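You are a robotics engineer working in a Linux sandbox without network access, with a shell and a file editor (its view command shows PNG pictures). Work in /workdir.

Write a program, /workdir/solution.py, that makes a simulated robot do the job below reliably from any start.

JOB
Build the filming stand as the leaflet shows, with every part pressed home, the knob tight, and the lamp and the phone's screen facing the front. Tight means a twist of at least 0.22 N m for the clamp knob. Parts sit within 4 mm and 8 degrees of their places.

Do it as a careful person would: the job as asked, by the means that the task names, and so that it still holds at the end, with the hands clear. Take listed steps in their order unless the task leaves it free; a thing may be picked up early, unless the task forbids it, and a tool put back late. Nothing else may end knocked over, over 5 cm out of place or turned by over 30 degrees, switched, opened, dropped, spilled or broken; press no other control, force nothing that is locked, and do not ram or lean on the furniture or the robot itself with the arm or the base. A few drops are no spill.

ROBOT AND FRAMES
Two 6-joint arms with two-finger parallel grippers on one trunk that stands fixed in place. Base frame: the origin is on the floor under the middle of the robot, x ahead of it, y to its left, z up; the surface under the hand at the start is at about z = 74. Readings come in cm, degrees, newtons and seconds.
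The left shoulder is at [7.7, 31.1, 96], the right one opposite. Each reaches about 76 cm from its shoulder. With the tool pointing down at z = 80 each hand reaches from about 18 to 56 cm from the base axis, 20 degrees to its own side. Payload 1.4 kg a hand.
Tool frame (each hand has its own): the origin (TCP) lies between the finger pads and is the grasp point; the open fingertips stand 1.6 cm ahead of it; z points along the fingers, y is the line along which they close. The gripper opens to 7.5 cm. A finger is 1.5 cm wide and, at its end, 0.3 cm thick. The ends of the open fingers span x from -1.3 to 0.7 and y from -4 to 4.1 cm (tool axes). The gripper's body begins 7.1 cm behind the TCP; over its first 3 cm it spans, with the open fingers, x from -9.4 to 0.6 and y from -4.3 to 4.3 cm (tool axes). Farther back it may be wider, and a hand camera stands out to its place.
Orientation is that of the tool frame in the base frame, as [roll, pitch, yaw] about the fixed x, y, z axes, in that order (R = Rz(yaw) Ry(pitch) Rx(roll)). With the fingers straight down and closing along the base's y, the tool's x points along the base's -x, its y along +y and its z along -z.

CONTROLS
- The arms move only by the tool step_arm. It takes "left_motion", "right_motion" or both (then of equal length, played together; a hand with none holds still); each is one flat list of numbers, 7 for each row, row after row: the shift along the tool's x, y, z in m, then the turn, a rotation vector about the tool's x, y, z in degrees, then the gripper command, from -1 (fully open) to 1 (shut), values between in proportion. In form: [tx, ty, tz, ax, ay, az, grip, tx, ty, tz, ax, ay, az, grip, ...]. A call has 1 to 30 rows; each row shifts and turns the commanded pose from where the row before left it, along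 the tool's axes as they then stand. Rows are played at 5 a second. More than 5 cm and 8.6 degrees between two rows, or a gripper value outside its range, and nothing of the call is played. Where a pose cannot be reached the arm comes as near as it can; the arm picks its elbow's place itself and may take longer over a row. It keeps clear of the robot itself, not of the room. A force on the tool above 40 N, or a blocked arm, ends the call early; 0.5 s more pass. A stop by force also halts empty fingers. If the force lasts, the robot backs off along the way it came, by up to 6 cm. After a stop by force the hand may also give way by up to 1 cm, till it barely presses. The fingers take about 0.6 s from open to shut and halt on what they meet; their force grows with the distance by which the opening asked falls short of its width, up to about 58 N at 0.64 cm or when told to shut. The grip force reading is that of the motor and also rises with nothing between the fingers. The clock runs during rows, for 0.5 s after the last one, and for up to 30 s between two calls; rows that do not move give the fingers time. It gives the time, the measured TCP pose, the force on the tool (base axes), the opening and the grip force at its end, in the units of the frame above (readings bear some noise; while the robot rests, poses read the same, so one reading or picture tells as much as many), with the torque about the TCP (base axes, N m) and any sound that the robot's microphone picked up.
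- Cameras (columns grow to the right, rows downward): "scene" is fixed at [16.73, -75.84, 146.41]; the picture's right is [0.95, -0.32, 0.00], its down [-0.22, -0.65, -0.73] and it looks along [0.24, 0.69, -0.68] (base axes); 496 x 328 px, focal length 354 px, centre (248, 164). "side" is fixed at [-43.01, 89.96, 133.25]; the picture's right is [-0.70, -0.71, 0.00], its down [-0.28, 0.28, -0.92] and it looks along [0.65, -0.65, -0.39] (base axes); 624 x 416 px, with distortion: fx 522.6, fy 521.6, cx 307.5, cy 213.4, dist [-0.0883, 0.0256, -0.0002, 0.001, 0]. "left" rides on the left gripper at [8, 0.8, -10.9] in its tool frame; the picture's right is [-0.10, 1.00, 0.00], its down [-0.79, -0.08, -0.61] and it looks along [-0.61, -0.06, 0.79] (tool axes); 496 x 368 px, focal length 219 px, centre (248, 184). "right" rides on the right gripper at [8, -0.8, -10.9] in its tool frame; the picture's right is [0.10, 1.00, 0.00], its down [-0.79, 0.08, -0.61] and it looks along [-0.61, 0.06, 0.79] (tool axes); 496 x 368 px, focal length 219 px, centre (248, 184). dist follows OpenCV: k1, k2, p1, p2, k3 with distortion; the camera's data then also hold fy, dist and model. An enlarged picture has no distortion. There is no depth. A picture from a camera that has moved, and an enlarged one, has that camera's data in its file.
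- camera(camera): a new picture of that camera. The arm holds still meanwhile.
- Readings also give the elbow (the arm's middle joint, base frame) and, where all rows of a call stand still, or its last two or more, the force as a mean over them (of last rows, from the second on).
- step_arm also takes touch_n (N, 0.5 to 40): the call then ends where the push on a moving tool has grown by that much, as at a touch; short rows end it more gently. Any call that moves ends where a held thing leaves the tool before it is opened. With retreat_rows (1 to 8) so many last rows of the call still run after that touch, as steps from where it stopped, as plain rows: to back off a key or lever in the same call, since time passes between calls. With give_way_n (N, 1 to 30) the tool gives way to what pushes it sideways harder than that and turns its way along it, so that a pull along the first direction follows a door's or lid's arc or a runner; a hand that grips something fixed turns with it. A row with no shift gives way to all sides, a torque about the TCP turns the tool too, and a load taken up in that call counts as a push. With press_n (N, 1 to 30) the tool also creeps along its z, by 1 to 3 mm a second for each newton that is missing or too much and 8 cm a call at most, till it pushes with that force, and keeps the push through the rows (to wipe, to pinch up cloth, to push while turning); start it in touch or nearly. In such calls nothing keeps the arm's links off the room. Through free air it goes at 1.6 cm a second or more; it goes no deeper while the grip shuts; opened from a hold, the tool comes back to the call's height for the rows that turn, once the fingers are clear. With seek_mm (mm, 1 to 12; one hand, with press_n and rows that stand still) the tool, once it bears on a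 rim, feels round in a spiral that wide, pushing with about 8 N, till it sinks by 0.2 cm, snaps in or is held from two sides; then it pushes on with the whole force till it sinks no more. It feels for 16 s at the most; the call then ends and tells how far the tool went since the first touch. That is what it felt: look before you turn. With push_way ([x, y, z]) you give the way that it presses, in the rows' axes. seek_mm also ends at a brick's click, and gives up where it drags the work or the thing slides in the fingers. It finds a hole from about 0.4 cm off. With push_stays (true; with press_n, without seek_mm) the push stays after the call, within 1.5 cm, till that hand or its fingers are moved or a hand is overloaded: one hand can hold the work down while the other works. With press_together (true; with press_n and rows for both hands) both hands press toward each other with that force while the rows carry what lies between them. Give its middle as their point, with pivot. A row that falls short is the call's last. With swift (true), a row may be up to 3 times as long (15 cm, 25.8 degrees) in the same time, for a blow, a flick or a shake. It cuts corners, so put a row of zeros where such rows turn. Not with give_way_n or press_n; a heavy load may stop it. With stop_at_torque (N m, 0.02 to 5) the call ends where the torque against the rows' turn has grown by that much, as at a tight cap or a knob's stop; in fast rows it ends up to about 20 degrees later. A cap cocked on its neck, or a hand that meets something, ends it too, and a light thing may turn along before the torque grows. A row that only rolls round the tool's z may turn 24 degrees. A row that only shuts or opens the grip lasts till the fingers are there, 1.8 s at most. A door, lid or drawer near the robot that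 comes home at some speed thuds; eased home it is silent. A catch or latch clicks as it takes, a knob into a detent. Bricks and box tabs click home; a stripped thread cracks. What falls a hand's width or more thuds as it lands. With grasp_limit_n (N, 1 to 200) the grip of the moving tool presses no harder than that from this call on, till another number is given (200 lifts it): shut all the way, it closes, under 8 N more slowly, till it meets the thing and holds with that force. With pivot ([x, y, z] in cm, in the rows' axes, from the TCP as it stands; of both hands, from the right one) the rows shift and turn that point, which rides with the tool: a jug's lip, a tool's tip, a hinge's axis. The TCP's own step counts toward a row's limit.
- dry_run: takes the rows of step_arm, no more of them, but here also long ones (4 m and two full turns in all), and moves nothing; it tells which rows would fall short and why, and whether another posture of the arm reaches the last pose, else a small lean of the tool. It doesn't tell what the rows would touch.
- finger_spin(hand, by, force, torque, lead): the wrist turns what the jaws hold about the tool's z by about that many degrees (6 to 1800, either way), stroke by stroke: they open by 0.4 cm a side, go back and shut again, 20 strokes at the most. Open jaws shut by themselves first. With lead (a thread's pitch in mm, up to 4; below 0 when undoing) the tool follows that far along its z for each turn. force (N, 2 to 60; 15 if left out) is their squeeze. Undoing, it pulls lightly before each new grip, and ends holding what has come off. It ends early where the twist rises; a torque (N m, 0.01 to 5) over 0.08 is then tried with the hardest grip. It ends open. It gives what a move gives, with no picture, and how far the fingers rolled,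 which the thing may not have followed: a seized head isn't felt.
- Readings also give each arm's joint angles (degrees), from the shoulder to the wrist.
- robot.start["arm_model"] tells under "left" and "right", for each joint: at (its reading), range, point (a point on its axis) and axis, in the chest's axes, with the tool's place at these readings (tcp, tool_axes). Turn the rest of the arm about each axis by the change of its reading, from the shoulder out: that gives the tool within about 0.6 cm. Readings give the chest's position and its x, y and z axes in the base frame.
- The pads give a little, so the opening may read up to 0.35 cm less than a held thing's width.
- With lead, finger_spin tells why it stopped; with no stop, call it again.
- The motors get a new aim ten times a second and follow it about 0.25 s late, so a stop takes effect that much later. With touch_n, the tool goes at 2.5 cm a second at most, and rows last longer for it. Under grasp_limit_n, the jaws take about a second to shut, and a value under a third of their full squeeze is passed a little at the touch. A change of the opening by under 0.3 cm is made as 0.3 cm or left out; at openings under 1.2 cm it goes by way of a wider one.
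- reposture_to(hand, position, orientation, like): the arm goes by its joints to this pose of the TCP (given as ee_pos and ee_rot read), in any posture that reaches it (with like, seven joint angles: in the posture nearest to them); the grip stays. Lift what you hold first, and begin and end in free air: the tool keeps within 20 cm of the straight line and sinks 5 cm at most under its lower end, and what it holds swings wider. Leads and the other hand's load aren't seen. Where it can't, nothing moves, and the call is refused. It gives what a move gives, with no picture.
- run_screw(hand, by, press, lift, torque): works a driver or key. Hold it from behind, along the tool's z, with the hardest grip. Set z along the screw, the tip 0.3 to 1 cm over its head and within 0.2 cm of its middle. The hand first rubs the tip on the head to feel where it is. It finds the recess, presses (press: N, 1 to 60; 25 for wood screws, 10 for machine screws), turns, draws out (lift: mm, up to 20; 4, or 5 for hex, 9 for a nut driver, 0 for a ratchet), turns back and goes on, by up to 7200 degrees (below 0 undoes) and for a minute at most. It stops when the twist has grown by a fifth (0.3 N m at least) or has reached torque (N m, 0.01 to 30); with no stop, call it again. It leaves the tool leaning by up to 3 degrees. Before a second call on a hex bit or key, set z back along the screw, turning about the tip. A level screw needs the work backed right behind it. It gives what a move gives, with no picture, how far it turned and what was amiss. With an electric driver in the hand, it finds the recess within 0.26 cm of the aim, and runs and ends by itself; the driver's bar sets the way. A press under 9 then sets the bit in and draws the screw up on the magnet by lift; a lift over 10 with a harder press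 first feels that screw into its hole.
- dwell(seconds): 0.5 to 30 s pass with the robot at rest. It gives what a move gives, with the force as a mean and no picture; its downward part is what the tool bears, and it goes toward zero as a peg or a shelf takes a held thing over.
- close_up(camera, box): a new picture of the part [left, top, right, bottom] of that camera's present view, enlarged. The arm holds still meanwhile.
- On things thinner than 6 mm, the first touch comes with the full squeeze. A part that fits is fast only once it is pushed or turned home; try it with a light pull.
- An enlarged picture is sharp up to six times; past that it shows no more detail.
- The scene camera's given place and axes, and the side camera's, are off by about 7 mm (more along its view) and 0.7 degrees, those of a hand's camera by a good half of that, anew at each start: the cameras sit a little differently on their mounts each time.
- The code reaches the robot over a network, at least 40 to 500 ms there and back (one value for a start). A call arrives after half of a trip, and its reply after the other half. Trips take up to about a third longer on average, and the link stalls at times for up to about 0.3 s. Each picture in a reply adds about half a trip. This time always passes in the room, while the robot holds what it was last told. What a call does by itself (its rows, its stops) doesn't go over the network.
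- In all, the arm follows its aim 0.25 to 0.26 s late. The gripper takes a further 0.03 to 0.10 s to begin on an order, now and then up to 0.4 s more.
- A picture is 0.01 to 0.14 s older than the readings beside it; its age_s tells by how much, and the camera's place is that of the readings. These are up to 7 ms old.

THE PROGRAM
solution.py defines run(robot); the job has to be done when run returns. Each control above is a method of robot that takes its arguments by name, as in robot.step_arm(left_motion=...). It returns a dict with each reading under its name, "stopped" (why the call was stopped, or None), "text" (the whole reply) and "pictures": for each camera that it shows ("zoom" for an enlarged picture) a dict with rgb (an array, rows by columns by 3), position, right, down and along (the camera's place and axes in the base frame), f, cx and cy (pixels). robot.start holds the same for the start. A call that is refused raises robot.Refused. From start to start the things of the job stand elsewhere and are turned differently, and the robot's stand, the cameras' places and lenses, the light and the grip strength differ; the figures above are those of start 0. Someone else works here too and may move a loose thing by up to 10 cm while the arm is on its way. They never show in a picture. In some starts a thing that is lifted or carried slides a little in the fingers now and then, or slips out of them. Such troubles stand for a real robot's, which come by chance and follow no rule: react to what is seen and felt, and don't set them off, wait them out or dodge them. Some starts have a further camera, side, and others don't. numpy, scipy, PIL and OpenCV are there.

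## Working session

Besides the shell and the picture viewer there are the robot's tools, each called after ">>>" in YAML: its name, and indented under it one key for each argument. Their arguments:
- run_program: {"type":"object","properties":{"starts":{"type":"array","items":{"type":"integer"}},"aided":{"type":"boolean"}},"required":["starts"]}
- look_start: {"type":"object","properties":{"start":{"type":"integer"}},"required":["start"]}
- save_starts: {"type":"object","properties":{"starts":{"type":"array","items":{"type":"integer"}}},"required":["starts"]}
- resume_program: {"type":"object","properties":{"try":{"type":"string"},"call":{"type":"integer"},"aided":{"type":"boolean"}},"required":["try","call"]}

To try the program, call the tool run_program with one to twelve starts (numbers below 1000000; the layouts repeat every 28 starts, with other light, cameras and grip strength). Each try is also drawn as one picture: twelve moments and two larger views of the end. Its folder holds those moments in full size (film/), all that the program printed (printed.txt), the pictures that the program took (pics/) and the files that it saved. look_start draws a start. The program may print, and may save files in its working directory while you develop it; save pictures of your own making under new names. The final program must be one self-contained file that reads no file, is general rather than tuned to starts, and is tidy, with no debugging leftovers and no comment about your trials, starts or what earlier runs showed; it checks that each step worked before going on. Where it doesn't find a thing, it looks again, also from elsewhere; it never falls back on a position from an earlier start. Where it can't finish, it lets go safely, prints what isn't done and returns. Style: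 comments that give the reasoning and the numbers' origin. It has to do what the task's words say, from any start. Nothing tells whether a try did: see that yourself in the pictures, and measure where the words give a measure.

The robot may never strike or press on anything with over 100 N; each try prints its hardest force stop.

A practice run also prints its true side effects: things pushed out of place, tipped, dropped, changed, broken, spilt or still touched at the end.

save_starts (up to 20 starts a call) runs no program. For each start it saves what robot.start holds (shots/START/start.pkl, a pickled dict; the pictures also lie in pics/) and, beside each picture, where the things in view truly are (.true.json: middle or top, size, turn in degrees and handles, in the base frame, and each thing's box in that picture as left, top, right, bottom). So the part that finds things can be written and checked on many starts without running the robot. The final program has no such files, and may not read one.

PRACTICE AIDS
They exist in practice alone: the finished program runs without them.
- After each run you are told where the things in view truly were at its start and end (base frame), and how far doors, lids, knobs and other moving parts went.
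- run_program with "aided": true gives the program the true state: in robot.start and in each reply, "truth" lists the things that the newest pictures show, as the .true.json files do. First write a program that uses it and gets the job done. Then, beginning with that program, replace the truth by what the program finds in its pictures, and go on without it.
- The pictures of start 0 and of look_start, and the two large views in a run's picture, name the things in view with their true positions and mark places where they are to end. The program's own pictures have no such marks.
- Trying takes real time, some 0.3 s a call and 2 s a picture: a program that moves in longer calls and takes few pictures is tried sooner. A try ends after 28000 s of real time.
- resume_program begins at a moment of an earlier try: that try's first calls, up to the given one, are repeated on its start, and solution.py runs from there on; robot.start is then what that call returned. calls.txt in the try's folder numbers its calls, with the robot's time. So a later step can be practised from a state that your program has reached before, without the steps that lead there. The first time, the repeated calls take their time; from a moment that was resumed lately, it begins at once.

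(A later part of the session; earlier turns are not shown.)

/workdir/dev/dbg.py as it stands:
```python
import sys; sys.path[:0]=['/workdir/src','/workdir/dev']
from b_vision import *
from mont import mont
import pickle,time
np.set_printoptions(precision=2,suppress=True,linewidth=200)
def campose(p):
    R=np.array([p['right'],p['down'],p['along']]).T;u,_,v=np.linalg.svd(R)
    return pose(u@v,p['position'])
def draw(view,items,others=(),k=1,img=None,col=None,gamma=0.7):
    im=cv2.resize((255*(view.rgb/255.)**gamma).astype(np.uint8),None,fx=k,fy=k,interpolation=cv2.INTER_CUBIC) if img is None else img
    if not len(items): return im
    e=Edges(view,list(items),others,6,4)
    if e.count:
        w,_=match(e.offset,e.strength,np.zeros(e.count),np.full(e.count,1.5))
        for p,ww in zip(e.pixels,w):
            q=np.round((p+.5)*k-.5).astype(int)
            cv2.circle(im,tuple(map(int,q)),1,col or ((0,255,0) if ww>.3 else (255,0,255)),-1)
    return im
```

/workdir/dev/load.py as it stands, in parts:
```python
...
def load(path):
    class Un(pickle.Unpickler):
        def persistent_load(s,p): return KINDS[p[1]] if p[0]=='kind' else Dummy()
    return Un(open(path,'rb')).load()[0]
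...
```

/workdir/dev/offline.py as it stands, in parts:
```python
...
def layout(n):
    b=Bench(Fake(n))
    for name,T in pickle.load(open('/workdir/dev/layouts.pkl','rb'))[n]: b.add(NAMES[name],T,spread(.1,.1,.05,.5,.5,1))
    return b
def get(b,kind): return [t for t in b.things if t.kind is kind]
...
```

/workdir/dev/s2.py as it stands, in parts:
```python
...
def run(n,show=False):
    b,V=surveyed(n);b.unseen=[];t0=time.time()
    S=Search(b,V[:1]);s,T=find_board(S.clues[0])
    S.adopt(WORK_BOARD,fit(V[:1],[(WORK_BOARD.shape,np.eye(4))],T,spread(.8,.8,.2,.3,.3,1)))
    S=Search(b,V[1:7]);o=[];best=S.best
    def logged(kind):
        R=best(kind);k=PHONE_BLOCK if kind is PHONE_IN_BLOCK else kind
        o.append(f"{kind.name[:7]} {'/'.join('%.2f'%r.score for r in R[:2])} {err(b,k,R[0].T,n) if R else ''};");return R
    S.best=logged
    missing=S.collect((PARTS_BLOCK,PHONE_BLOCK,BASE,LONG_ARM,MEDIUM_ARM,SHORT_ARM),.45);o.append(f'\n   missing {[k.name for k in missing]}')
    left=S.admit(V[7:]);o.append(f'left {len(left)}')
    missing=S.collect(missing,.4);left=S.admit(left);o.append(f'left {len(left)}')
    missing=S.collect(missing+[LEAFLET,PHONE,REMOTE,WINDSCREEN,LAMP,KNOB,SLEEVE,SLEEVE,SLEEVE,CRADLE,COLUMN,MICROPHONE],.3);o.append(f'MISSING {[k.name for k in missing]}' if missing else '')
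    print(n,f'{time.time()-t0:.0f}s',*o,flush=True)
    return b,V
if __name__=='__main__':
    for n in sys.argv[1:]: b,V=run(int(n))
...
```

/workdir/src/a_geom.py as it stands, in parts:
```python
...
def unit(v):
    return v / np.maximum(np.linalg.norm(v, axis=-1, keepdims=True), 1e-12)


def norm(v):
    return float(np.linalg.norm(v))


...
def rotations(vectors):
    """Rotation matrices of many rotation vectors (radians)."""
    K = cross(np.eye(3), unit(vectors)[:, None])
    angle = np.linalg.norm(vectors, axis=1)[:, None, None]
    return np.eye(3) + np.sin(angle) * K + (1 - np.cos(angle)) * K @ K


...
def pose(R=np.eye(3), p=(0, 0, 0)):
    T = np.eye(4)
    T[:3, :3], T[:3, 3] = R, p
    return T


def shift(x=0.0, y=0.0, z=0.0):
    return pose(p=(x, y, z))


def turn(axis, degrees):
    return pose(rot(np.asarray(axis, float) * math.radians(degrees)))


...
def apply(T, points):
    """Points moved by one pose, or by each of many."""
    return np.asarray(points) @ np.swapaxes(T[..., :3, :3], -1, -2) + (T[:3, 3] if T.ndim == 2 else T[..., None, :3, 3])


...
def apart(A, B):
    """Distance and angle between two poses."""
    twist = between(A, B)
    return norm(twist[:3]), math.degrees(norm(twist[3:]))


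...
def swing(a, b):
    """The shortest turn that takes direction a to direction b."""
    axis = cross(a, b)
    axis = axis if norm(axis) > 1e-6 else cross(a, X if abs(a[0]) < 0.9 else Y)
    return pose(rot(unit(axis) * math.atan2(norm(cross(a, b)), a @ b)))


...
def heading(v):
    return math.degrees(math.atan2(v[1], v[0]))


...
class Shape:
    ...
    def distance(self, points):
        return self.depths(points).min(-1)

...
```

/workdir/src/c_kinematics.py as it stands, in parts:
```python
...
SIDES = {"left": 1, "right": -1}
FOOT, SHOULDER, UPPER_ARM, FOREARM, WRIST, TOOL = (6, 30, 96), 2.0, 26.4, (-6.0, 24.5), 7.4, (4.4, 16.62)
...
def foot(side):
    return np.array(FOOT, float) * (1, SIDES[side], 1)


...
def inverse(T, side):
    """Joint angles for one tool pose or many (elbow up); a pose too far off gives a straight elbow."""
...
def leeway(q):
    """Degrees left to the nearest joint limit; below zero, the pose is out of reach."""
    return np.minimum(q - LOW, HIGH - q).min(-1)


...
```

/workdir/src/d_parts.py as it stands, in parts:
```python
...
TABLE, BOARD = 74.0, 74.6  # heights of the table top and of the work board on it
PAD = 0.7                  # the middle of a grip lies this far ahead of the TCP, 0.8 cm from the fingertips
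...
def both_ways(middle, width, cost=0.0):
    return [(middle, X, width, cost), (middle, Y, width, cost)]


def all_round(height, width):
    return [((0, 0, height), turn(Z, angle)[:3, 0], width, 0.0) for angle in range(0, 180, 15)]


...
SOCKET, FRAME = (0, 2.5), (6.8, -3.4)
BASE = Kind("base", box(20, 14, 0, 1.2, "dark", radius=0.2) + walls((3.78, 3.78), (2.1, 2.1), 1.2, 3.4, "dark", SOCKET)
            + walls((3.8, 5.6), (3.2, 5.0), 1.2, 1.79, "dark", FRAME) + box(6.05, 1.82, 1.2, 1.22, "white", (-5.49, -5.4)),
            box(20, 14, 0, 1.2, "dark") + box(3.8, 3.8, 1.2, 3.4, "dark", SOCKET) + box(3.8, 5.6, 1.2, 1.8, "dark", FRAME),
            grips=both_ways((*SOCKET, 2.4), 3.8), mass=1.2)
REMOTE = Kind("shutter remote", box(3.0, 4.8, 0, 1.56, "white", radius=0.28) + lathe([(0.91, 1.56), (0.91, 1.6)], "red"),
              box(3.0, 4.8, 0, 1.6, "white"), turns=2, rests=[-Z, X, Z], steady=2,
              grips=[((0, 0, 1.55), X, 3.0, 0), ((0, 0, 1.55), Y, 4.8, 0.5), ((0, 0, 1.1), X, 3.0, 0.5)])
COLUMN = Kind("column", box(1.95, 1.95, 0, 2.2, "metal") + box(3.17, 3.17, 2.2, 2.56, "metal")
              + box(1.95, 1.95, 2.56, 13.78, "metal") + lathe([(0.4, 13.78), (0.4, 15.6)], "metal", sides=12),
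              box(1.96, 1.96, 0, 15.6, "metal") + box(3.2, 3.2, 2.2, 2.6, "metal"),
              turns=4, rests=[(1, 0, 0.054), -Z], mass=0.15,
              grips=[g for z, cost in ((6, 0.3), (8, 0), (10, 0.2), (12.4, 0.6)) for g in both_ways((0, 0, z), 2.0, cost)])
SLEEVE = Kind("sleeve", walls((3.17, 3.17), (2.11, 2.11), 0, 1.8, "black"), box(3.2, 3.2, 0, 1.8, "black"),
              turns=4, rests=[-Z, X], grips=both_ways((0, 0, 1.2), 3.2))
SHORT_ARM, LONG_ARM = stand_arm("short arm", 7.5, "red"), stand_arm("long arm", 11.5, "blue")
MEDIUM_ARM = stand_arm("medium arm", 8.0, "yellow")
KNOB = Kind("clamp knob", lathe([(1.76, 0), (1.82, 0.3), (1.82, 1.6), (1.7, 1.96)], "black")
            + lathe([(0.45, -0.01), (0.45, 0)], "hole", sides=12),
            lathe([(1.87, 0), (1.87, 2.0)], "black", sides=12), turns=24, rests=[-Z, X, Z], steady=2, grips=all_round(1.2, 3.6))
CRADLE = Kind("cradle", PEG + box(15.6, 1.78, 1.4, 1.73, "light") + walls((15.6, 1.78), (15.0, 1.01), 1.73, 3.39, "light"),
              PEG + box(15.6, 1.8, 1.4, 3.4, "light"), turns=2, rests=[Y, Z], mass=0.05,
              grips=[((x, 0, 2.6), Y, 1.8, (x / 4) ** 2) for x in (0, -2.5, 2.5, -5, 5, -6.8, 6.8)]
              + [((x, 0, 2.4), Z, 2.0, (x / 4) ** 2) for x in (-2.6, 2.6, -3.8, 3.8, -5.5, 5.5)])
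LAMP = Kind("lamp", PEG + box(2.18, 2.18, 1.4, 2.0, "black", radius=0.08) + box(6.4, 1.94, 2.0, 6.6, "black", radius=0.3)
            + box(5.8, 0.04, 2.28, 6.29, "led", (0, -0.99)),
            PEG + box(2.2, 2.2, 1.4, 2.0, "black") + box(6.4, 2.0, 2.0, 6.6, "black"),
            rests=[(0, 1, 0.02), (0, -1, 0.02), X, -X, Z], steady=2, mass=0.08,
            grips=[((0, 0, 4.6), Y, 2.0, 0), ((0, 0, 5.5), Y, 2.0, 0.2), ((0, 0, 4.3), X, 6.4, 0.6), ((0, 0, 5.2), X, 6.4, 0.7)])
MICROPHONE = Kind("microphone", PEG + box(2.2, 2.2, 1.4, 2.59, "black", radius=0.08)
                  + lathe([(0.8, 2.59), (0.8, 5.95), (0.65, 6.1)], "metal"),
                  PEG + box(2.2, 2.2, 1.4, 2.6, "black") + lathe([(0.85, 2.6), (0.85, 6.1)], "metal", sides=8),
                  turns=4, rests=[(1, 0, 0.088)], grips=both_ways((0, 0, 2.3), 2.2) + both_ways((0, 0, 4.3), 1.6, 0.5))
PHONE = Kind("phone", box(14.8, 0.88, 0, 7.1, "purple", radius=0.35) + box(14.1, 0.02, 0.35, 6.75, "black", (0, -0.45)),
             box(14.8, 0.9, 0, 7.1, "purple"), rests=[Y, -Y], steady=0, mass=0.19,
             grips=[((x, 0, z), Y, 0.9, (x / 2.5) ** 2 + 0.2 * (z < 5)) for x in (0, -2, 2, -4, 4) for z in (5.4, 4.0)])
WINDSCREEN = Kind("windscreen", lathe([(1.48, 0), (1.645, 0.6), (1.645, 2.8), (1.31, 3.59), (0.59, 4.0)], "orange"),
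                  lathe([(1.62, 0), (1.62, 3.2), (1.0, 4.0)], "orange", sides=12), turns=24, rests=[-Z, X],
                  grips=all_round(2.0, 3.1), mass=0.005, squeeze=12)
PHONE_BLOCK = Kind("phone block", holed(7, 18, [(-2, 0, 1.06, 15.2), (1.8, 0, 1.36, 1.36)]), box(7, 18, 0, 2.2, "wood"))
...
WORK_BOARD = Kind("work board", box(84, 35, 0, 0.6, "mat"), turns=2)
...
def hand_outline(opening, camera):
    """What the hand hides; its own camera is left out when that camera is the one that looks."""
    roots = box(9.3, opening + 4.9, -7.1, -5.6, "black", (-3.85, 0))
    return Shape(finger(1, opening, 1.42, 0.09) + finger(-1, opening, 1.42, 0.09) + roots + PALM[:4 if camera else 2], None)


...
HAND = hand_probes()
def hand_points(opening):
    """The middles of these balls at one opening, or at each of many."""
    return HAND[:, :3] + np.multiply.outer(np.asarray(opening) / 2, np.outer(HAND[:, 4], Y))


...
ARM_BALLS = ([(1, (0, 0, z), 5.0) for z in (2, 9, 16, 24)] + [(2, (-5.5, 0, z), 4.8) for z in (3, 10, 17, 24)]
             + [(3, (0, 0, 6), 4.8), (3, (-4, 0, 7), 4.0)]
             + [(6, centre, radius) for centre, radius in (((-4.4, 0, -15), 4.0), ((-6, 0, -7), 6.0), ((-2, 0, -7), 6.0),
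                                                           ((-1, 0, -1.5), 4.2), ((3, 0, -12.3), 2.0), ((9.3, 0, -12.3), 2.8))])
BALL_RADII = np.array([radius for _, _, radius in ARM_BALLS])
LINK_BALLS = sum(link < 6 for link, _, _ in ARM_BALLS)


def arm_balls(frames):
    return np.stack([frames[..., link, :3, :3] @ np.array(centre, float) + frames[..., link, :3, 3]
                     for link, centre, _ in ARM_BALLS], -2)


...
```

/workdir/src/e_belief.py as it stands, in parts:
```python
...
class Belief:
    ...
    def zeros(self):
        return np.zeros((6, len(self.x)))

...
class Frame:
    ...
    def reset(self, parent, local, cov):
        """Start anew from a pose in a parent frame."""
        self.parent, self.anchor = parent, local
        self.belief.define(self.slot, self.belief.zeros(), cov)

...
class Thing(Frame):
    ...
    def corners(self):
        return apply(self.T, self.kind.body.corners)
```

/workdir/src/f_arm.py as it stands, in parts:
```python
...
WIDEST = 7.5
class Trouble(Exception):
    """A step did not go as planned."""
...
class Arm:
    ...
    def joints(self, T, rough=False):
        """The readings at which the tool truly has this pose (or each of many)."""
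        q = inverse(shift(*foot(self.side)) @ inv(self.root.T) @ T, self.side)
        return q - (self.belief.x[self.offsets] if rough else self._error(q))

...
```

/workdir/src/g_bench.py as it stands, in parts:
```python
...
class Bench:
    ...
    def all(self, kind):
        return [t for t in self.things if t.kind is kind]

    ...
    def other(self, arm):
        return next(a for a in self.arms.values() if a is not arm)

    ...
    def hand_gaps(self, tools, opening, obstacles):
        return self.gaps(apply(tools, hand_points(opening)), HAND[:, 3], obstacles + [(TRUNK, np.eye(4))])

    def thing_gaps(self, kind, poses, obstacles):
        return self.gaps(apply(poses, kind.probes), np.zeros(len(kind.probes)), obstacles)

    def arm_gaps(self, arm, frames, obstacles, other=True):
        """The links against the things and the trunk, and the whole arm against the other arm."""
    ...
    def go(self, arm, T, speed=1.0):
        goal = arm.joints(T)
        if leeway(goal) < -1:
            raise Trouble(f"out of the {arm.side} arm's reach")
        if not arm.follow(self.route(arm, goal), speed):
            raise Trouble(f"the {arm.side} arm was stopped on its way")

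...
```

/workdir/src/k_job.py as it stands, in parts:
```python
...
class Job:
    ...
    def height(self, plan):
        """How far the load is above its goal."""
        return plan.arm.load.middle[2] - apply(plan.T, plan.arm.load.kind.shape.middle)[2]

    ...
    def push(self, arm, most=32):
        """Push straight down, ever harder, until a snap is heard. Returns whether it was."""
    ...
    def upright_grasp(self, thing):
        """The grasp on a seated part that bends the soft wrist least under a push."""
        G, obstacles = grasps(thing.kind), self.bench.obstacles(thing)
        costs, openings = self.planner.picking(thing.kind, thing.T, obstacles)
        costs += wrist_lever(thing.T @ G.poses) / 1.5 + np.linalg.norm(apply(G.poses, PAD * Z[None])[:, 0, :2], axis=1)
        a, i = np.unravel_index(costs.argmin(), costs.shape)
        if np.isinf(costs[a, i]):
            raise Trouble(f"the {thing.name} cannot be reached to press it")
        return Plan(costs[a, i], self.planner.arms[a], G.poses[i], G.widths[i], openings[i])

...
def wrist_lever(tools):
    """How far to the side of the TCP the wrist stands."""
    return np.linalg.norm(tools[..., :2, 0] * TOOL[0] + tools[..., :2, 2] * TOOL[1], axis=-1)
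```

```bash
cd /workdir
cat > src/h_plan.py <<'E'
from g_bench import *

# --------------------------------------------------------------------------------------
# Choosing how to take a thing up, and how to get it from there into a grasp that suits its
# goal: directly, by passing it to the other hand, or by putting it down somewhere handier.
# Costs are plain numbers: about 1 for an easy move, infinite if blocked or out of reach.
# --------------------------------------------------------------------------------------
BACK, STAND_OFF = 3.5, 9.0  # a hand comes in and leaves along its fingers from this far: at the table, at the other hand
REGRASP, PASS, PUT = 2.5, 1.5, 5.0


class Holds:
    """Tool poses in a thing's frame, each with the width that it grips and a cost."""

    def __init__(self, poses, widths, costs):
        self.poses, self.widths, self.costs = np.array(poses), np.array(widths), np.array(costs, float)

    def __getitem__(self, index):
        return Holds(self.poses[index], self.widths[index], self.costs[index])

    def __len__(self):
        return len(self.poses)

    def costing(self, costs):
        return Holds(self.poses, self.widths, costs)

    def varied(self, count, kind):
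        """Indices of the cheapest few that are unlike each other."""
        order, chosen = np.argsort(self.costs)[:np.isfinite(self.costs).sum()], []
        marks = apply(self.poses, np.array([(0, 0, 0), (0, 0, -4), (3, 0, 0)]))
        while len(order) and len(chosen) < count:
            chosen.append(order[0])
            twins = apply(kind.symmetries, marks[order[0]])
            order = order[np.linalg.norm(marks[order, None] - twins, axis=-1).max(2).min(1) > 0.9]
        return np.array(chosen, int)


@functools.lru_cache(None)
def all_holds(kind):
    """The holds at which only the pads touch a thing."""
    found = []
    for (middle, axis, width, cost), way, angle in itertools.product(kind.grips, (1, -1), range(0, 360, 5)):
        G = shift(*middle) @ swing(Y, way * axis) @ turn(Y, angle) @ shift(z=-PAD)
        points = apply(G @ np.array([shift(z=z) for z in (0.2, -1, -2.5)]), hand_points(width + 0.3))
        if (kind.body.distance(points) - HAND[:, 3]).min() > 0:
            found.append((G, width, cost))
    return Holds(*zip(*found))


class Goal:
    """A pose in a parent frame, reached from above.

    The thing enters its parent depth above the pose, after passing over a stud of some height.
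    It may be let go up to short above the pose. finish: "press", "turn" or nothing.
    """

    def __init__(self, parent, local, depth=0.0, finish=None, short=0.0, stud=0.0):
        self.parent, self.local, self.depth, self.finish = parent, local, depth, finish
        self.short, self.rise = short, depth + stud + 1.2

    @property
    def T(self):
        return self.parent.T @ self.local


class Pick:
    """An arm, its tool's pose in the thing's frame, the width there and the opening to come in with."""

    def __init__(self, cost, arm, grasp, width, opening):
        self.cost, self.arm, self.grasp, self.width, self.opening = cost, arm, grasp, width, opening


class Drop:
    """Where an arm's load is to go: a goal, the thing's turn there, and how far short it is let go."""

    def __init__(self, cost, arm, goal, symmetry=np.eye(4), short=0.0):
        self.cost, self.arm, self.goal, self.symmetry, self.short = cost, arm, goal, symmetry, short

    @property
    def T(self):
        return self.goal.T @ self.symmetry


def slant(tools):
    return np.degrees(np.arccos(np.clip(-tools[..., 2, 2], -1, 1)))


def wrist_lever(tools):
    """How far to the side of the TCP the wrist stands."""
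    return np.linalg.norm(tools[..., :2, 0] * TOOL[0] + tools[..., :2, 2] * TOOL[1], axis=-1)


def strain(arm, tools, rise=0.0, back=BACK, easy_slant=40):
    """The cost of working at each tool pose: more near the joints' limits, and more aslant."""
    room = leeway(arm.joints(tools, True))
    good = (room > 1) & (slant(tools) < 105)
    for T in (tools[good] @ shift(z=-back), shift(z=rise) @ tools[good]):
        room[good] = np.minimum(room[good], leeway(arm.joints(T, True)))
    return np.where(good & (room > 1), 5 / np.maximum(room, 1) + (slant(tools) / easy_slant) ** 2, np.inf)


def finite(costs):
    return np.flatnonzero(np.isfinite(costs))


class Planner:
    def __init__(self, bench):
        self.bench, self.arms = bench, list(bench.arms.values())

    # ---- the cost of one move, for many tool poses at once

    def crowding(self, stations, obstacles):
        """The cost of the hand's nearness to things over some stations (tool poses, openings)."""
        gap = np.full(len(stations[0][0]), 4.0)
        for tools, openings in stations:
            left = np.flatnonzero(gap > 0.05)
            gap[left] = np.minimum(gap[left], self.bench.hand_gaps(tools[left], openings[left], obstacles))
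        return np.where(gap > 0.05, 0.25 / (np.abs(gap) + 0.1), np.inf)

    def reach(self, arm, tools, rise, obstacles):
        costs = strain(arm, tools, rise)
        left = finite(costs)
        costs[left[self.bench.arm_gaps(arm, arm.frames(arm.joints(tools[left], True)), obstacles, False) < 1]] = np.inf
        return costs

    def picking(self, arm, tools, widths, obstacles):
        """The costs of taking a thing up, and the openings to come in with."""
        costs, openings = self.reach(arm, tools, 2.5, obstacles), widths.copy()
        left = finite(costs)
        tools, widths, spares = tools[left], widths[left], np.array([1.2, 0.7, 0.35])
        options = [0.4 / spare + self.crowding([(tools @ shift(z=-back), np.minimum(widths + 2 * spare, WIDEST))
                                                for back in (0, 1.5, BACK)], obstacles) for spare in spares]
        costs[left] += np.min(options, 0) + np.where(np.isfinite(self.crowding([(tools, widths)], obstacles)), 0, np.inf)
        openings[left] = np.minimum(widths + 2 * spares[np.argmin(options, 0)], WIDEST)
        return costs, openings

    def placing(self, arm, tools, widths, goal, obstacles):
        """The costs of bringing a thing down, and how far short of its place it must be let go."""
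        costs = self.reach(arm, tools, goal.rise, obstacles)
        left, extra, shorts = finite(costs), np.full(len(tools), np.inf), np.zeros(len(tools))
        for short in np.linspace(0, goal.short, 1 + math.ceil(goal.short)):
            ends = shift(z=short) @ tools[left]
            stations = [(ends @ shift(z=-back), widths[left] + 0.9) for back in (0, 1.5, BACK)]
            stations += [(shift(z=z) @ ends, widths[left]) for z in np.linspace(0, goal.rise - short, 2 + int(goal.rise / 2.5))]
            extra[left], shorts[left] = short + self.crowding(stations, obstacles), short
            left = left[np.isinf(extra[left])]
        return costs + extra, shorts

    def fitting(self, arm, kind, holds, goal, obstacles):
        """For each hold: the cost of fitting the part with it, the best of its turns, and how far short."""
        tools = (goal.T @ kind.symmetries[:, None] @ holds.poses).reshape(-1, 4, 4)
        costs = strain(arm, tools, goal.rise) + (slant(tools) / 40) ** 2
        if goal.finish == "turn":
            costs[slant(inv(goal.T) @ tools) > 4] = np.inf
        # Of a round thing's many turns, the easiest two are enough.
        rank = costs.reshape(kind.turns, -1).argsort(0).argsort(0).ravel()
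        left = finite(np.where(rank < (2 if kind.turns > 4 else 4), costs, np.inf))
        costs, shorts = np.full((2, len(tools)), np.inf)
        costs[left], shorts[left] = self.placing(arm, tools[left], np.tile(holds.widths, kind.turns)[left], goal, obstacles)
        costs += (slant(tools) / 40) ** 2 + REGRASP * ((wrist_lever(tools) > 7) & (goal.finish == "press"))
        costs, shorts = costs.reshape(kind.turns, -1), shorts.reshape(kind.turns, -1)
        # The hand's camera should have the mouth well within its picture, which is 40 degrees to either side.
        sight = np.degrees(np.arccos(unit(inv(holds.poses @ arm.mount)[:, :3, 3])[:, 2]))
        best, rows = costs.argmin(0), np.arange(len(holds))
        return costs[best, rows] + 3 * np.clip((sight - 25) / 10, 0, 1), kind.symmetries[best], shorts[best, rows]

    # ---- from hand to hand

    def clashing(self, gives, takes):
        """For each pair of holds: the cost of the two hands' nearness as one comes in and the other leaves."""
        gap = np.full((len(gives), len(takes)), 4.0)
        gap[gives.poses[:, :3, 2] @ takes.poses[:, :3, 2].T > 0.6] = 0
        for still, moving, table in ((gives, takes, gap), (takes, gives, gap.T)):
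            for row, T, width in zip(table, still.poses, still.widths):
                for back in (0, 2, 5):
                    left = np.flatnonzero(row > 0.35)
                    points = apply(inv(T) @ moving.poses[left] @ shift(z=-back), hand_points(np.minimum(moving.widths[left] + 1.6, WIDEST)))
                    row[left] = np.minimum(row[left], self.bench.gaps(points, HAND[:, 3], [(hand_outline(round(width, 1), True), np.eye(4))], False))
        return np.where(gap > 0.35, 0.6 / np.maximum(gap, 0.35), np.inf)

    def passing(self, giver, kind, gives, takes, count):
        """Poses of a thing between the arms, and the costs of passing it there, by pose, giver's hold and taker's hold."""
        poses = np.tile(np.eye(4), (count, 1, 1))
        turns = unit(RANDOM.normal(size=(count, 4)))
        poses[:, :3, :3] = rotations(unit(turns[:, :3]) * 2 * np.arccos(turns[:, 3:]))
        middles = RANDOM.uniform((27, -24, 84), (48, 6, 102), (count, 3))
        poses[:, :3, 3] = middles - poses[:, :3, :3] @ kind.shape.middle
        a, b = (strain(arm, poses[:, None] @ holds.poses, 0, STAND_OFF, 90)
                for arm, holds in ((giver, gives), (self.bench.other(giver), takes)))
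        a += (middles[:, 2:] - 84) / 30
        keep = np.isfinite(a.min(1) + b.min(1))
        return poses[keep], a[keep, :, None] + b[keep, None] + self.clashing(gives, takes) + takes.costs + PASS

    def takes(self, arm, kind, goal, obstacles):
        """The holds in which an arm can fit a part best, in all of the part's turns if these are few."""
        holds = all_holds(kind)
        if kind.turns > 4:
            holds = holds[np.abs(holds.poses[:, 1, 1]) > 0.999]
        holds = holds.costing(holds.costs + self.fitting(arm, kind, holds, goal, obstacles)[0])
        holds = holds[holds.varied(10, kind)]
        turns = kind.symmetries[::1 + kind.turns // 12]
        return Holds((turns[:, None] @ holds.poses).reshape(-1, 4, 4), np.tile(holds.widths, len(turns)), np.tile(holds.costs, len(turns)))

    def values(self, arm, kind, holds, goal, obstacles):
        """What it costs from each hold on to get the part fitted, by this hand or by the other."""
        values = holds.costs + self.fitting(arm, kind, holds, goal, obstacles)[0]
        if values.min(initial=np.inf) > holds.costs.min(initial=np.inf) + PASS + 4:
            some, takes = holds.varied(20, kind), self.takes(self.bench.other(arm), kind, goal, obstacles)
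            if len(some) and len(takes):
                costs = self.passing(arm, kind, holds[some], takes, 900)[1].min((0, 2), initial=np.inf)
                values[some] = np.minimum(values[some], holds.costs[some] + costs)
        return values

    def meeting(self, giver, goal):
        """The best pose in which to pass the load on toward its goal, and the other hand's pick there."""
        bench, taker, kind, obstacles = self.bench, self.bench.other(giver), giver.load.kind, self.bench.obstacles()
        gives, takes = Holds([inv(giver.load.local)], [giver.width + 0.2], [0]), self.takes(taker, kind, goal, obstacles)
        if not len(takes):
            return None, None
        poses, costs = self.passing(giver, kind, gives, takes, 5000)
        j, costs = costs[:, 0].argmin(1), costs[:, 0].min(1)
        order = np.argsort(costs)[:min(300, np.isfinite(costs).sum())]
        poses, j, costs = poses[order], j[order], costs[order]
        gap, balls = bench.thing_gaps(kind, poses, obstacles), []
        for arm, tools in ((giver, poses @ gives.poses), (taker, poses @ takes.poses[j])):
            for back in (STAND_OFF, 0):
                frames = arm.frames(arm.joints(tools @ shift(z=-back), True))
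                gap = np.min([gap, bench.arm_gaps(arm, frames, obstacles, False), bench.hand_gaps(frames[:, 6], WIDEST, obstacles)], 0)
            balls.append(arm_balls(frames))
        # Leaving out the fingers, the arms have to stay as far apart as the robot itself would keep them.
        bodies = np.arange(len(BALL_RADII)) != FINGER_BALL
        apart_by = (np.linalg.norm(balls[0][:, :, None] - balls[1][:, None], axis=-1) - BALL_RADII[:, None] - BALL_RADII)[:, bodies][:, :, bodies]
        costs += np.where((gap > 2) & (apart_by.min((1, 2), initial=9) > -1), 2 / np.maximum(gap, 2), np.inf)
        if np.isinf(costs.min(initial=np.inf)):
            return None, None
        k = costs.argmin()
        return poses[k], Pick(costs[k], taker, takes.poses[j[k]], takes.widths[j[k]], min(takes.widths[j[k]] + 1.6, WIDEST))

    # ---- whole moves

    def pick(self, thing, goal=None, obstacles=None):
        """The best way to take a thing up, with an eye to its goal; None if there is no way."""
        kind, holds, options = thing.kind, all_holds(thing.kind), []
        obstacles = obstacles or self.bench.obstacles(thing)
        for arm in self.arms:
            costs, openings = self.picking(arm, thing.T @ holds.poses, holds.widths, obstacles)
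            left = finite(costs)
            costs = (costs + holds.costs)[left]
            if goal and len(left):
                values = self.values(arm, kind, holds[left].costing(costs), goal, obstacles)
                costs = np.minimum(values, costs + PUT + 8) if kind.steady else values
            options += [Pick(cost, arm, holds.poses[i], holds.widths[i], openings[i]) for cost, i in zip(costs, left) if cost < np.inf]
        return min(options, key=lambda option: option.cost, default=None)

    def direct(self, arm, goal):
        """Fitting the load as it is held now."""
        held = Holds([inv(arm.load.local)], [arm.width + 0.2], [0])
        (cost,), (symmetry,), (short,) = self.fitting(arm, arm.load.kind, held, goal, self.bench.obstacles())
        return Drop(cost, arm, goal, symmetry, short)

    def spots(self, kind, obstacles):
        """Poses in which a thing can be put down on the board, and their costs: more where it is cramped."""
        board, count = self.bench.board.T, 4000
        poses = np.tile(board, (count, 1, 1))
        poses[:, :3, :3] = rotations(np.outer(RANDOM.uniform(0, 2 * math.pi, count), Z))
        poses[:, :3, 3] = apply(board, np.c_[RANDOM.uniform((-42, -17.5), (42, 17.5), (count, 2)), np.full(count, BOARD - TABLE)])
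        poses = poses @ np.array(kind.steady)[RANDOM.integers(len(kind.steady), size=count)]
        poses = poses[(np.abs(apply(inv(board) @ poses, kind.body.corners)[..., :2]) < (42, 17.5)).all((1, 2))]
        standing = [(shape, T) for shape, T in obstacles if shape is not WORK_BOARD.body] + self.bench.reserved
        probes = kind.probes[:60]
        gaps = self.bench.gaps(apply(poses, probes), np.zeros(len(probes)), standing, False)
        return poses[gaps > 1.2], 3 / gaps[gaps > 1.2] - 0.75

    def putting(self, arm, goal=None):
        """Where to put the load down so that it can be taken up again, if there is a goal toward that."""
        bench, kind, obstacles = self.bench, arm.load.kind, self.bench.obstacles()
        grasp, spot = inv(arm.load.local), Goal(bench.room, np.eye(4))
        poses, costs = self.spots(kind, obstacles)
        costs += strain(arm, poses @ grasp, spot.rise) + np.linalg.norm(poses[:, :3, 3] - arm.T[:3, 3], axis=1) / 60
        order = np.argsort(costs)[:min(900, np.isfinite(costs).sum())]
        poses, costs, later = poses[order], costs[order], []
        for taker in self.arms:
            for rest in kind.steady:
                holds = all_holds(kind)
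                tools = shift(60, 0, TABLE) @ rest @ holds.poses
                holds = holds.costing(holds.costs + self.crowding([(tools, np.minimum(holds.widths + 1.1, WIDEST))], []))
                holds = holds[finite(np.where(slant(tools) < 35, holds.costs, np.inf))]
                holds = holds.costing(self.values(taker, kind, holds, goal, obstacles) if goal and len(holds) else holds.costs)
                holds = holds[holds.varied(8, kind)]
                later += [(taker, S @ G, width, cost + np.where(poses[:, 2, :3] @ rest[2, :3] > 0.99, strain(taker, poses @ S @ G, 2.5), np.inf), cost)
                          for G, width, cost in zip(holds.poses, holds.widths, holds.costs) for S in kind.symmetries[::1 + kind.turns // 6]]
        if not later or not len(poses):
            return None
        hopes = np.array([hope for _, _, _, hope, _ in later])
        order = np.argsort(costs + hopes.min(0))[:250]
        poses, costs, hopes = poses[order], costs[order], hopes[:, order]
        costs += self.placing(arm, poses @ grasp, np.full(len(poses), arm.width + 0.2), spot, obstacles)[0]
        onward, ranks = np.full(len(poses), np.inf), hopes.argsort(0).argsort(0)
        for (taker, G, width, hope, cost), hope, rank in zip(later, hopes, ranks):
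            left = finite(np.where(rank < 4, costs + hope, np.inf))
            picks = self.picking(taker, poses[left] @ G, np.full(len(left), width), obstacles + bench.reserved)[0]
            onward[left] = np.minimum(onward[left], picks + cost)
        best = (costs + onward).argmin()
        if np.isfinite(costs[best] + onward[best]):
            return Drop(onward[best] + PUT, arm, Goal(bench.room, poses[best]))

    def pressing(self, thing):
        """The grasp on a seated part that bends the soft wrist least under a push."""
        holds, options = all_holds(thing.kind), []
        for arm in self.arms:
            costs, openings = self.picking(arm, thing.T @ holds.poses, holds.widths, self.bench.obstacles(thing))
            costs += wrist_lever(thing.T @ holds.poses) / 1.5 + np.linalg.norm(apply(holds.poses, PAD * Z[None])[:, 0, :2], axis=1)
            options += [Pick(costs[i], arm, holds.poses[i], holds.widths[i], openings[i]) for i in finite(costs)]
        return min(options, key=lambda option: option.cost, default=None)

    # ---- the base

    def base_path(self, base):
        """A way to slide the base to a good site, past the blocks and past as many parts as may be.

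        There it faces the robot, within 40 cm of the left arm's foot, which can then turn the knob with
        an upright hand. Returns the base's poses and the parts that have to be moved out of its way.
        """
        bench, count = self.bench, 3000
        start = np.r_[apply(base.T, (*SOCKET, 0))[:2], heading(base.T[:, 0])]
        sites = RANDOM.uniform((33, 7, -96), (47, 24, -84), (count, 3))
        far = np.linalg.norm(sites[:, :2] - foot("left")[:2], axis=1)
        cost = ((sites[:, 0] - 38) / 5) ** 2 + ((sites[:, 1] - 13) / 4) ** 2 + ((sites[:, 2] + 90) / 6) ** 2 + 3 * np.maximum(far - 39, 0)
        sites[:, 2] += 360 * np.round((start[2] - sites[:, 2] + RANDOM.uniform(-25, 25, count)) / 360)
        vias = start + (sites - start) * RANDOM.random((count, 3)) + RANDOM.normal(size=(count, 3)) * (4, 4, 0)
        cost += (np.linalg.norm((vias - start)[:, :2], axis=1) + np.linalg.norm((sites - vias)[:, :2], axis=1)) / 15
        states = np.concatenate([np.linspace(start + 0 * vias, vias, 13), np.linspace(vias, sites, 13)[1:]]).swapaxes(0, 1)
        paths = np.tile(np.eye(4), (count * 25, 1, 1))
        paths[:, :3, :3] = rotations(np.outer(np.radians(states[..., 2]), Z))
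        paths[:, :3, 3] = np.c_[states[..., :2].reshape(-1, 2), np.full(len(paths), BOARD)]
        paths = paths.reshape(count, 25, 4, 4) @ shift(*-np.array(SOCKET))
        # It may hang over the board's edge by 2 cm at the site and 4 cm on its way.
        overhang = (np.abs(apply(inv(bench.board.T) @ paths, BASE.body.corners[:8:2])[..., :2]) - (42, 17.5)).max((2, 3))
        cost += 20 * np.maximum(overhang[:, -1] - 2, 0) + 20 * np.maximum(overhang.max(1) - max(4, overhang[0, 0]), 0)
        best = np.argsort(cost)[:400]
        paths, cost, swept = paths[best], cost[best], {}
        for thing in bench.things:
            if thing.kind not in (BASE, WORK_BOARD):
                gaps = (np.abs(apply(inv(paths) @ thing.T, thing.kind.probes[:70])[..., :2]) - (10, 7)).max(-1).min(-1)
                lack = np.maximum(np.clip(gaps[:, 0] - 0.2, 0.1, 1.2) - gaps.min(1), 2 - gaps[:, -1])
                if thing.kind.grips and thing.kind.steady:
                    swept[thing] = lack > 0
                    cost += 1.2 * swept[thing]
                else:
                    cost += 20 * np.maximum(lack, 0)
        return paths[cost.argmin()], [thing for thing in swept if swept[thing][cost.argmin()]]

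    def dragging(self, base, path):
        """The grasp that takes the base furthest along a path at the least strain, and how far that is."""
        holds, obstacles, options = all_holds(BASE), self.bench.obstacles(base), []
        for arm in self.arms:
            costs, openings = self.picking(arm, base.T @ holds.poses, holds.widths, obstacles)
            left = finite(costs)
            for i, strains in zip(left, strain(arm, path[:, None] @ holds.poses[left], 1.0).T):
                far = int(np.argmax(np.r_[strains, np.inf] > 4))
                cost = costs[i] + np.max(strains[:far], initial=0) + 3 * (far < len(path)) + 8 * (1 - far / len(path))
                options.append((Pick(cost, arm, holds.poses[i], holds.widths[i], openings[i]), far))
        for pick, far in sorted(options, key=lambda option: option[0].cost):
            if far > 1 and self.bench.hand_gaps(path[:far] @ pick.grasp, pick.width + 1.2, obstacles).min() > 0.5:
                return pick, far
        raise Trouble("no grasp to slide the base with")


def leaflet(base, placed):
    """The leaflet's steps in their order: each part's kind and its goal. placed: the parts already on."""
    yield REMOTE, Goal(base, shift(*FRAME, 1.2), 0.6, None, 0.5)
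    yield COLUMN, Goal(base, shift(*SOCKET, 1.2), 2.2, "press")
    column = placed[COLUMN]
    for k, (kind, direction) in enumerate(((SHORT_ARM, 180), (LONG_ARM, 0), (MEDIUM_ARM, -90))):
        # The column has a collar up to 2.6 cm, a shaft up to 13.8 and a stud of 1.8; sleeves are 1.8 cm high, hubs 2.
        z, squared = 2.6 + 3.8 * k, nearest(column, base.T)
        yield SLEEVE, Goal(column, squared @ shift(z=z), 13.8 - z, "press", max(0, 9 - z), 1.8)
        yield kind, Goal(column, squared @ shift(z=z + 1.8) @ turn(Z, direction), 12.0 - z, "press", max(0, 7 - z), 1.8)
    yield KNOB, Goal(column, shift(z=14.0), 1.6, "turn")
    for kind, arm, length in ((CRADLE, MEDIUM_ARM, 8.0), (LAMP, LONG_ARM, 11.5), (MICROPHONE, SHORT_ARM, 7.5)):
        facing = 90 * round(heading((inv(placed[arm].T) @ base.T)[:, 0]) / 90)
        yield kind, Goal(placed[arm], shift(length, 0, 0.6) @ turn(Z, facing), 1.4, "press")
    yield PHONE, Goal(placed[CRADLE], nearest(placed[CRADLE], base.T) @ shift(z=1.75), 1.65, "press")
    yield WINDSCREEN, Goal(placed[MICROPHONE], shift(z=2.8), 3.3, "press")


def nearest(thing, T):
    """The symmetry of a thing that turns it most like a pose."""
    return min(thing.kind.symmetries, key=lambda S: apart(thing.T @ S, T)[1])
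E
python3 - <<'E'
s=open('/workdir/src/d_parts.py').read()
s=s.replace("LINK_BALLS = sum(link < 6 for link, _, _ in ARM_BALLS)","LINK_BALLS = sum(link < 6 for link, _, _ in ARM_BALLS)\nFINGER_BALL = LINK_BALLS + 3")
s=s.replace("""grips=both_ways((0, 0, 2.3), 2.2) + both_ways((0, 0, 4.3), 1.6, 0.5))""","""
                  grips=both_ways((0, 0, 2.3), 2.2) + both_ways((0, 0, 1.9), 2.2, 0.3) + both_ways((0, 0, 4.0), 1.6, 0.4)
                  + both_ways((0, 0, 5.1), 1.6, 0.6))""").replace("0.088)], \n","0.088)],\n")
s=s.replace("""grips=all_round(2.0, 3.1), mass=0.005""","""steady=2,
                  grips=all_round(1.3, 3.1) + all_round(2.5, 3.1), mass=0.005""").replace("rests=[-Z, X],\n                  steady=2,","rests=[-Z, X], steady=2,")
s=s.replace("""((0, 0, 4.3), X, 6.4, 0.6), ((0, 0, 5.2), X, 6.4, 0.7)])""","""((0, 0, 4.3), X, 6.4, 0.6), ((0, 0, 5.2), X, 6.4, 0.7),
                   ((0, 0, 3.2), X, 6.4, 0.7), ((2.2, 0, 4.3), Z, 4.6, 1.2), ((-2.2, 0, 4.3), Z, 4.6, 1.2), ((0, 0, 1.7), X, 2.2, 1.5)])""")
open('/workdir/src/d_parts.py','w').write(s)
E
cat > dev/simjob.py <<'E'
from offline import *
from h_plan import *
I=np.eye(6)*.01
def hold(th,p):
    a=p.arm;a.load=th;a.width=p.width-.2;a.q=a.joints(shift(z=3)@th.T@p.grasp);th.reset(a,inv(p.grasp),I)
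def drop(b,a,parent,local): th=a.load;a.load=None;th.reset(parent,local,I);a.q=a.home
def why(b,pl,th):
    H=all_holds(th.kind);f=lambda o:sum(len(finite(pl.picking(a,th.T@H.poses,H.widths,o)[0])) for a in pl.arms)
    o=[t.name for t in b.things if t is not th and norm(t.middle-th.middle)<20 and f(b.obstacles(th,t))]
    return f"NOPICK@{th.middle[:2].round()} reach {sum(len(finite(strain(a,th.T@H.poses,2.5))) for a in pl.arms)} alone {f([(b.board.kind.body,b.board.T)])} {o}"
def run(n):
    b=layout(n);pl=Planner(b);base=get(b,BASE)[0];placed={};done=[];o=[];t0=time.time()
    for a in pl.arms: a.q=a.home=inverse(shift(*foot(a.side))@turn(Z,85*SIDES[a.side])@shift(22,0,4)@turn(Y,180),a.side)
    path,blocking=pl.base_path(base);b.reserved=[(BASE.body,T) for T in path[::2]]
    o.append(f'{apply(path[-1],(0,2.5,0))[:2].round()}')
    for th in blocking:
        p=pl.pick(th)
        if not p: o.append(f'\n   clear {th.name} {why(b,pl,th)}\n  ');b.things.remove(th) if 0 else None;continue
        T=th.T;hold(th,p);d=pl.putting(p.arm);o.append('-'+th.name[:2] if d else f'\n   NOSPOT {th.name}\n  ');drop(b,p.arm,b.room,d.T if d else T)
    while len(path)>1:
        try: p,far=pl.dragging(base,path)
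        except Trouble: o.append('NO DRAG');base.reset(b.room,path[-1],I);break
        o.append(f'>{p.arm.side[0]}{slant(base.T@p.grasp):.0f}');path=path[far-1:];base.reset(b.room,path[0],I)
    b.reserved=[(Shape(box(28,20,0,20,"black",(2,0)),None),base.T)]
    for kind,goal in leaflet(base,placed):
        th=min([t for t in get(b,kind) if t not in done],key=lambda t:norm(t.middle-goal.T[:3,3]));e=kind.name[:2]+':';a=None
        for k in range(5):
            if a is None:
                p=pl.pick(th,goal)
                if not p: e=f'\n   {kind.name} {why(b,pl,th)}\n  ';break
                hold(th,p);a=p.arm;e+=a.side[0]
            d=pl.direct(a,goal);T,m=pl.meeting(a,goal) if d.cost>PASS+4 else (None,None)
            best=min(d.cost,m.cost if m else np.inf);s=pl.putting(a,goal) if kind.steady and best>PUT+4 else None
            if s and s.cost<best: drop(b,a,b.room,s.T);a=None;e+='_'
            elif m and m.cost<d.cost: drop(b,a,b.room,T);hold(th,m);a=m.arm;e+=a.side[0]
            elif d.cost<np.inf: e+=f'{slant(d.T@inv(th.local)):.0f}';break
            else: e=f'\n   {kind.name} STUCK {e}\n  ';break
        if a: drop(b,a,b.room,np.eye(4))
        o.append(e);th.reset(goal.parent,goal.local,I);placed[kind]=th;done.append(th)
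    print(n,*o,f'{time.time()-t0:.0f}s',flush=True)
if __name__=='__main__':
    for n in sys.argv[1:]: run(int(n))
E
./py dev/simjob.py 0 12
```

```text
0 [38. 13.] -sl -lo >l5 sh:l0 
   column NOPICK@[58. -4.] reach 193 alone 19 ['phone', 'cradle']
   sl:l20 sh:l0 sl:l15 lo:l0 sl:l0 me:l25 cl:l0 cr:r15 la:rl40 
   microphone STUCK mi:l
   ph:r25 wi:r_rl0 15s
12 [40. 12.] -sl >l25 sh:r0 co:rl5 sl:l20 sh:l5 sl:l0 lo:l0 sl:l0 me:r35 cl:l0 cr:r15 la:r10 mi:rl5 ph:r25 wi:r_rl0 10s
```

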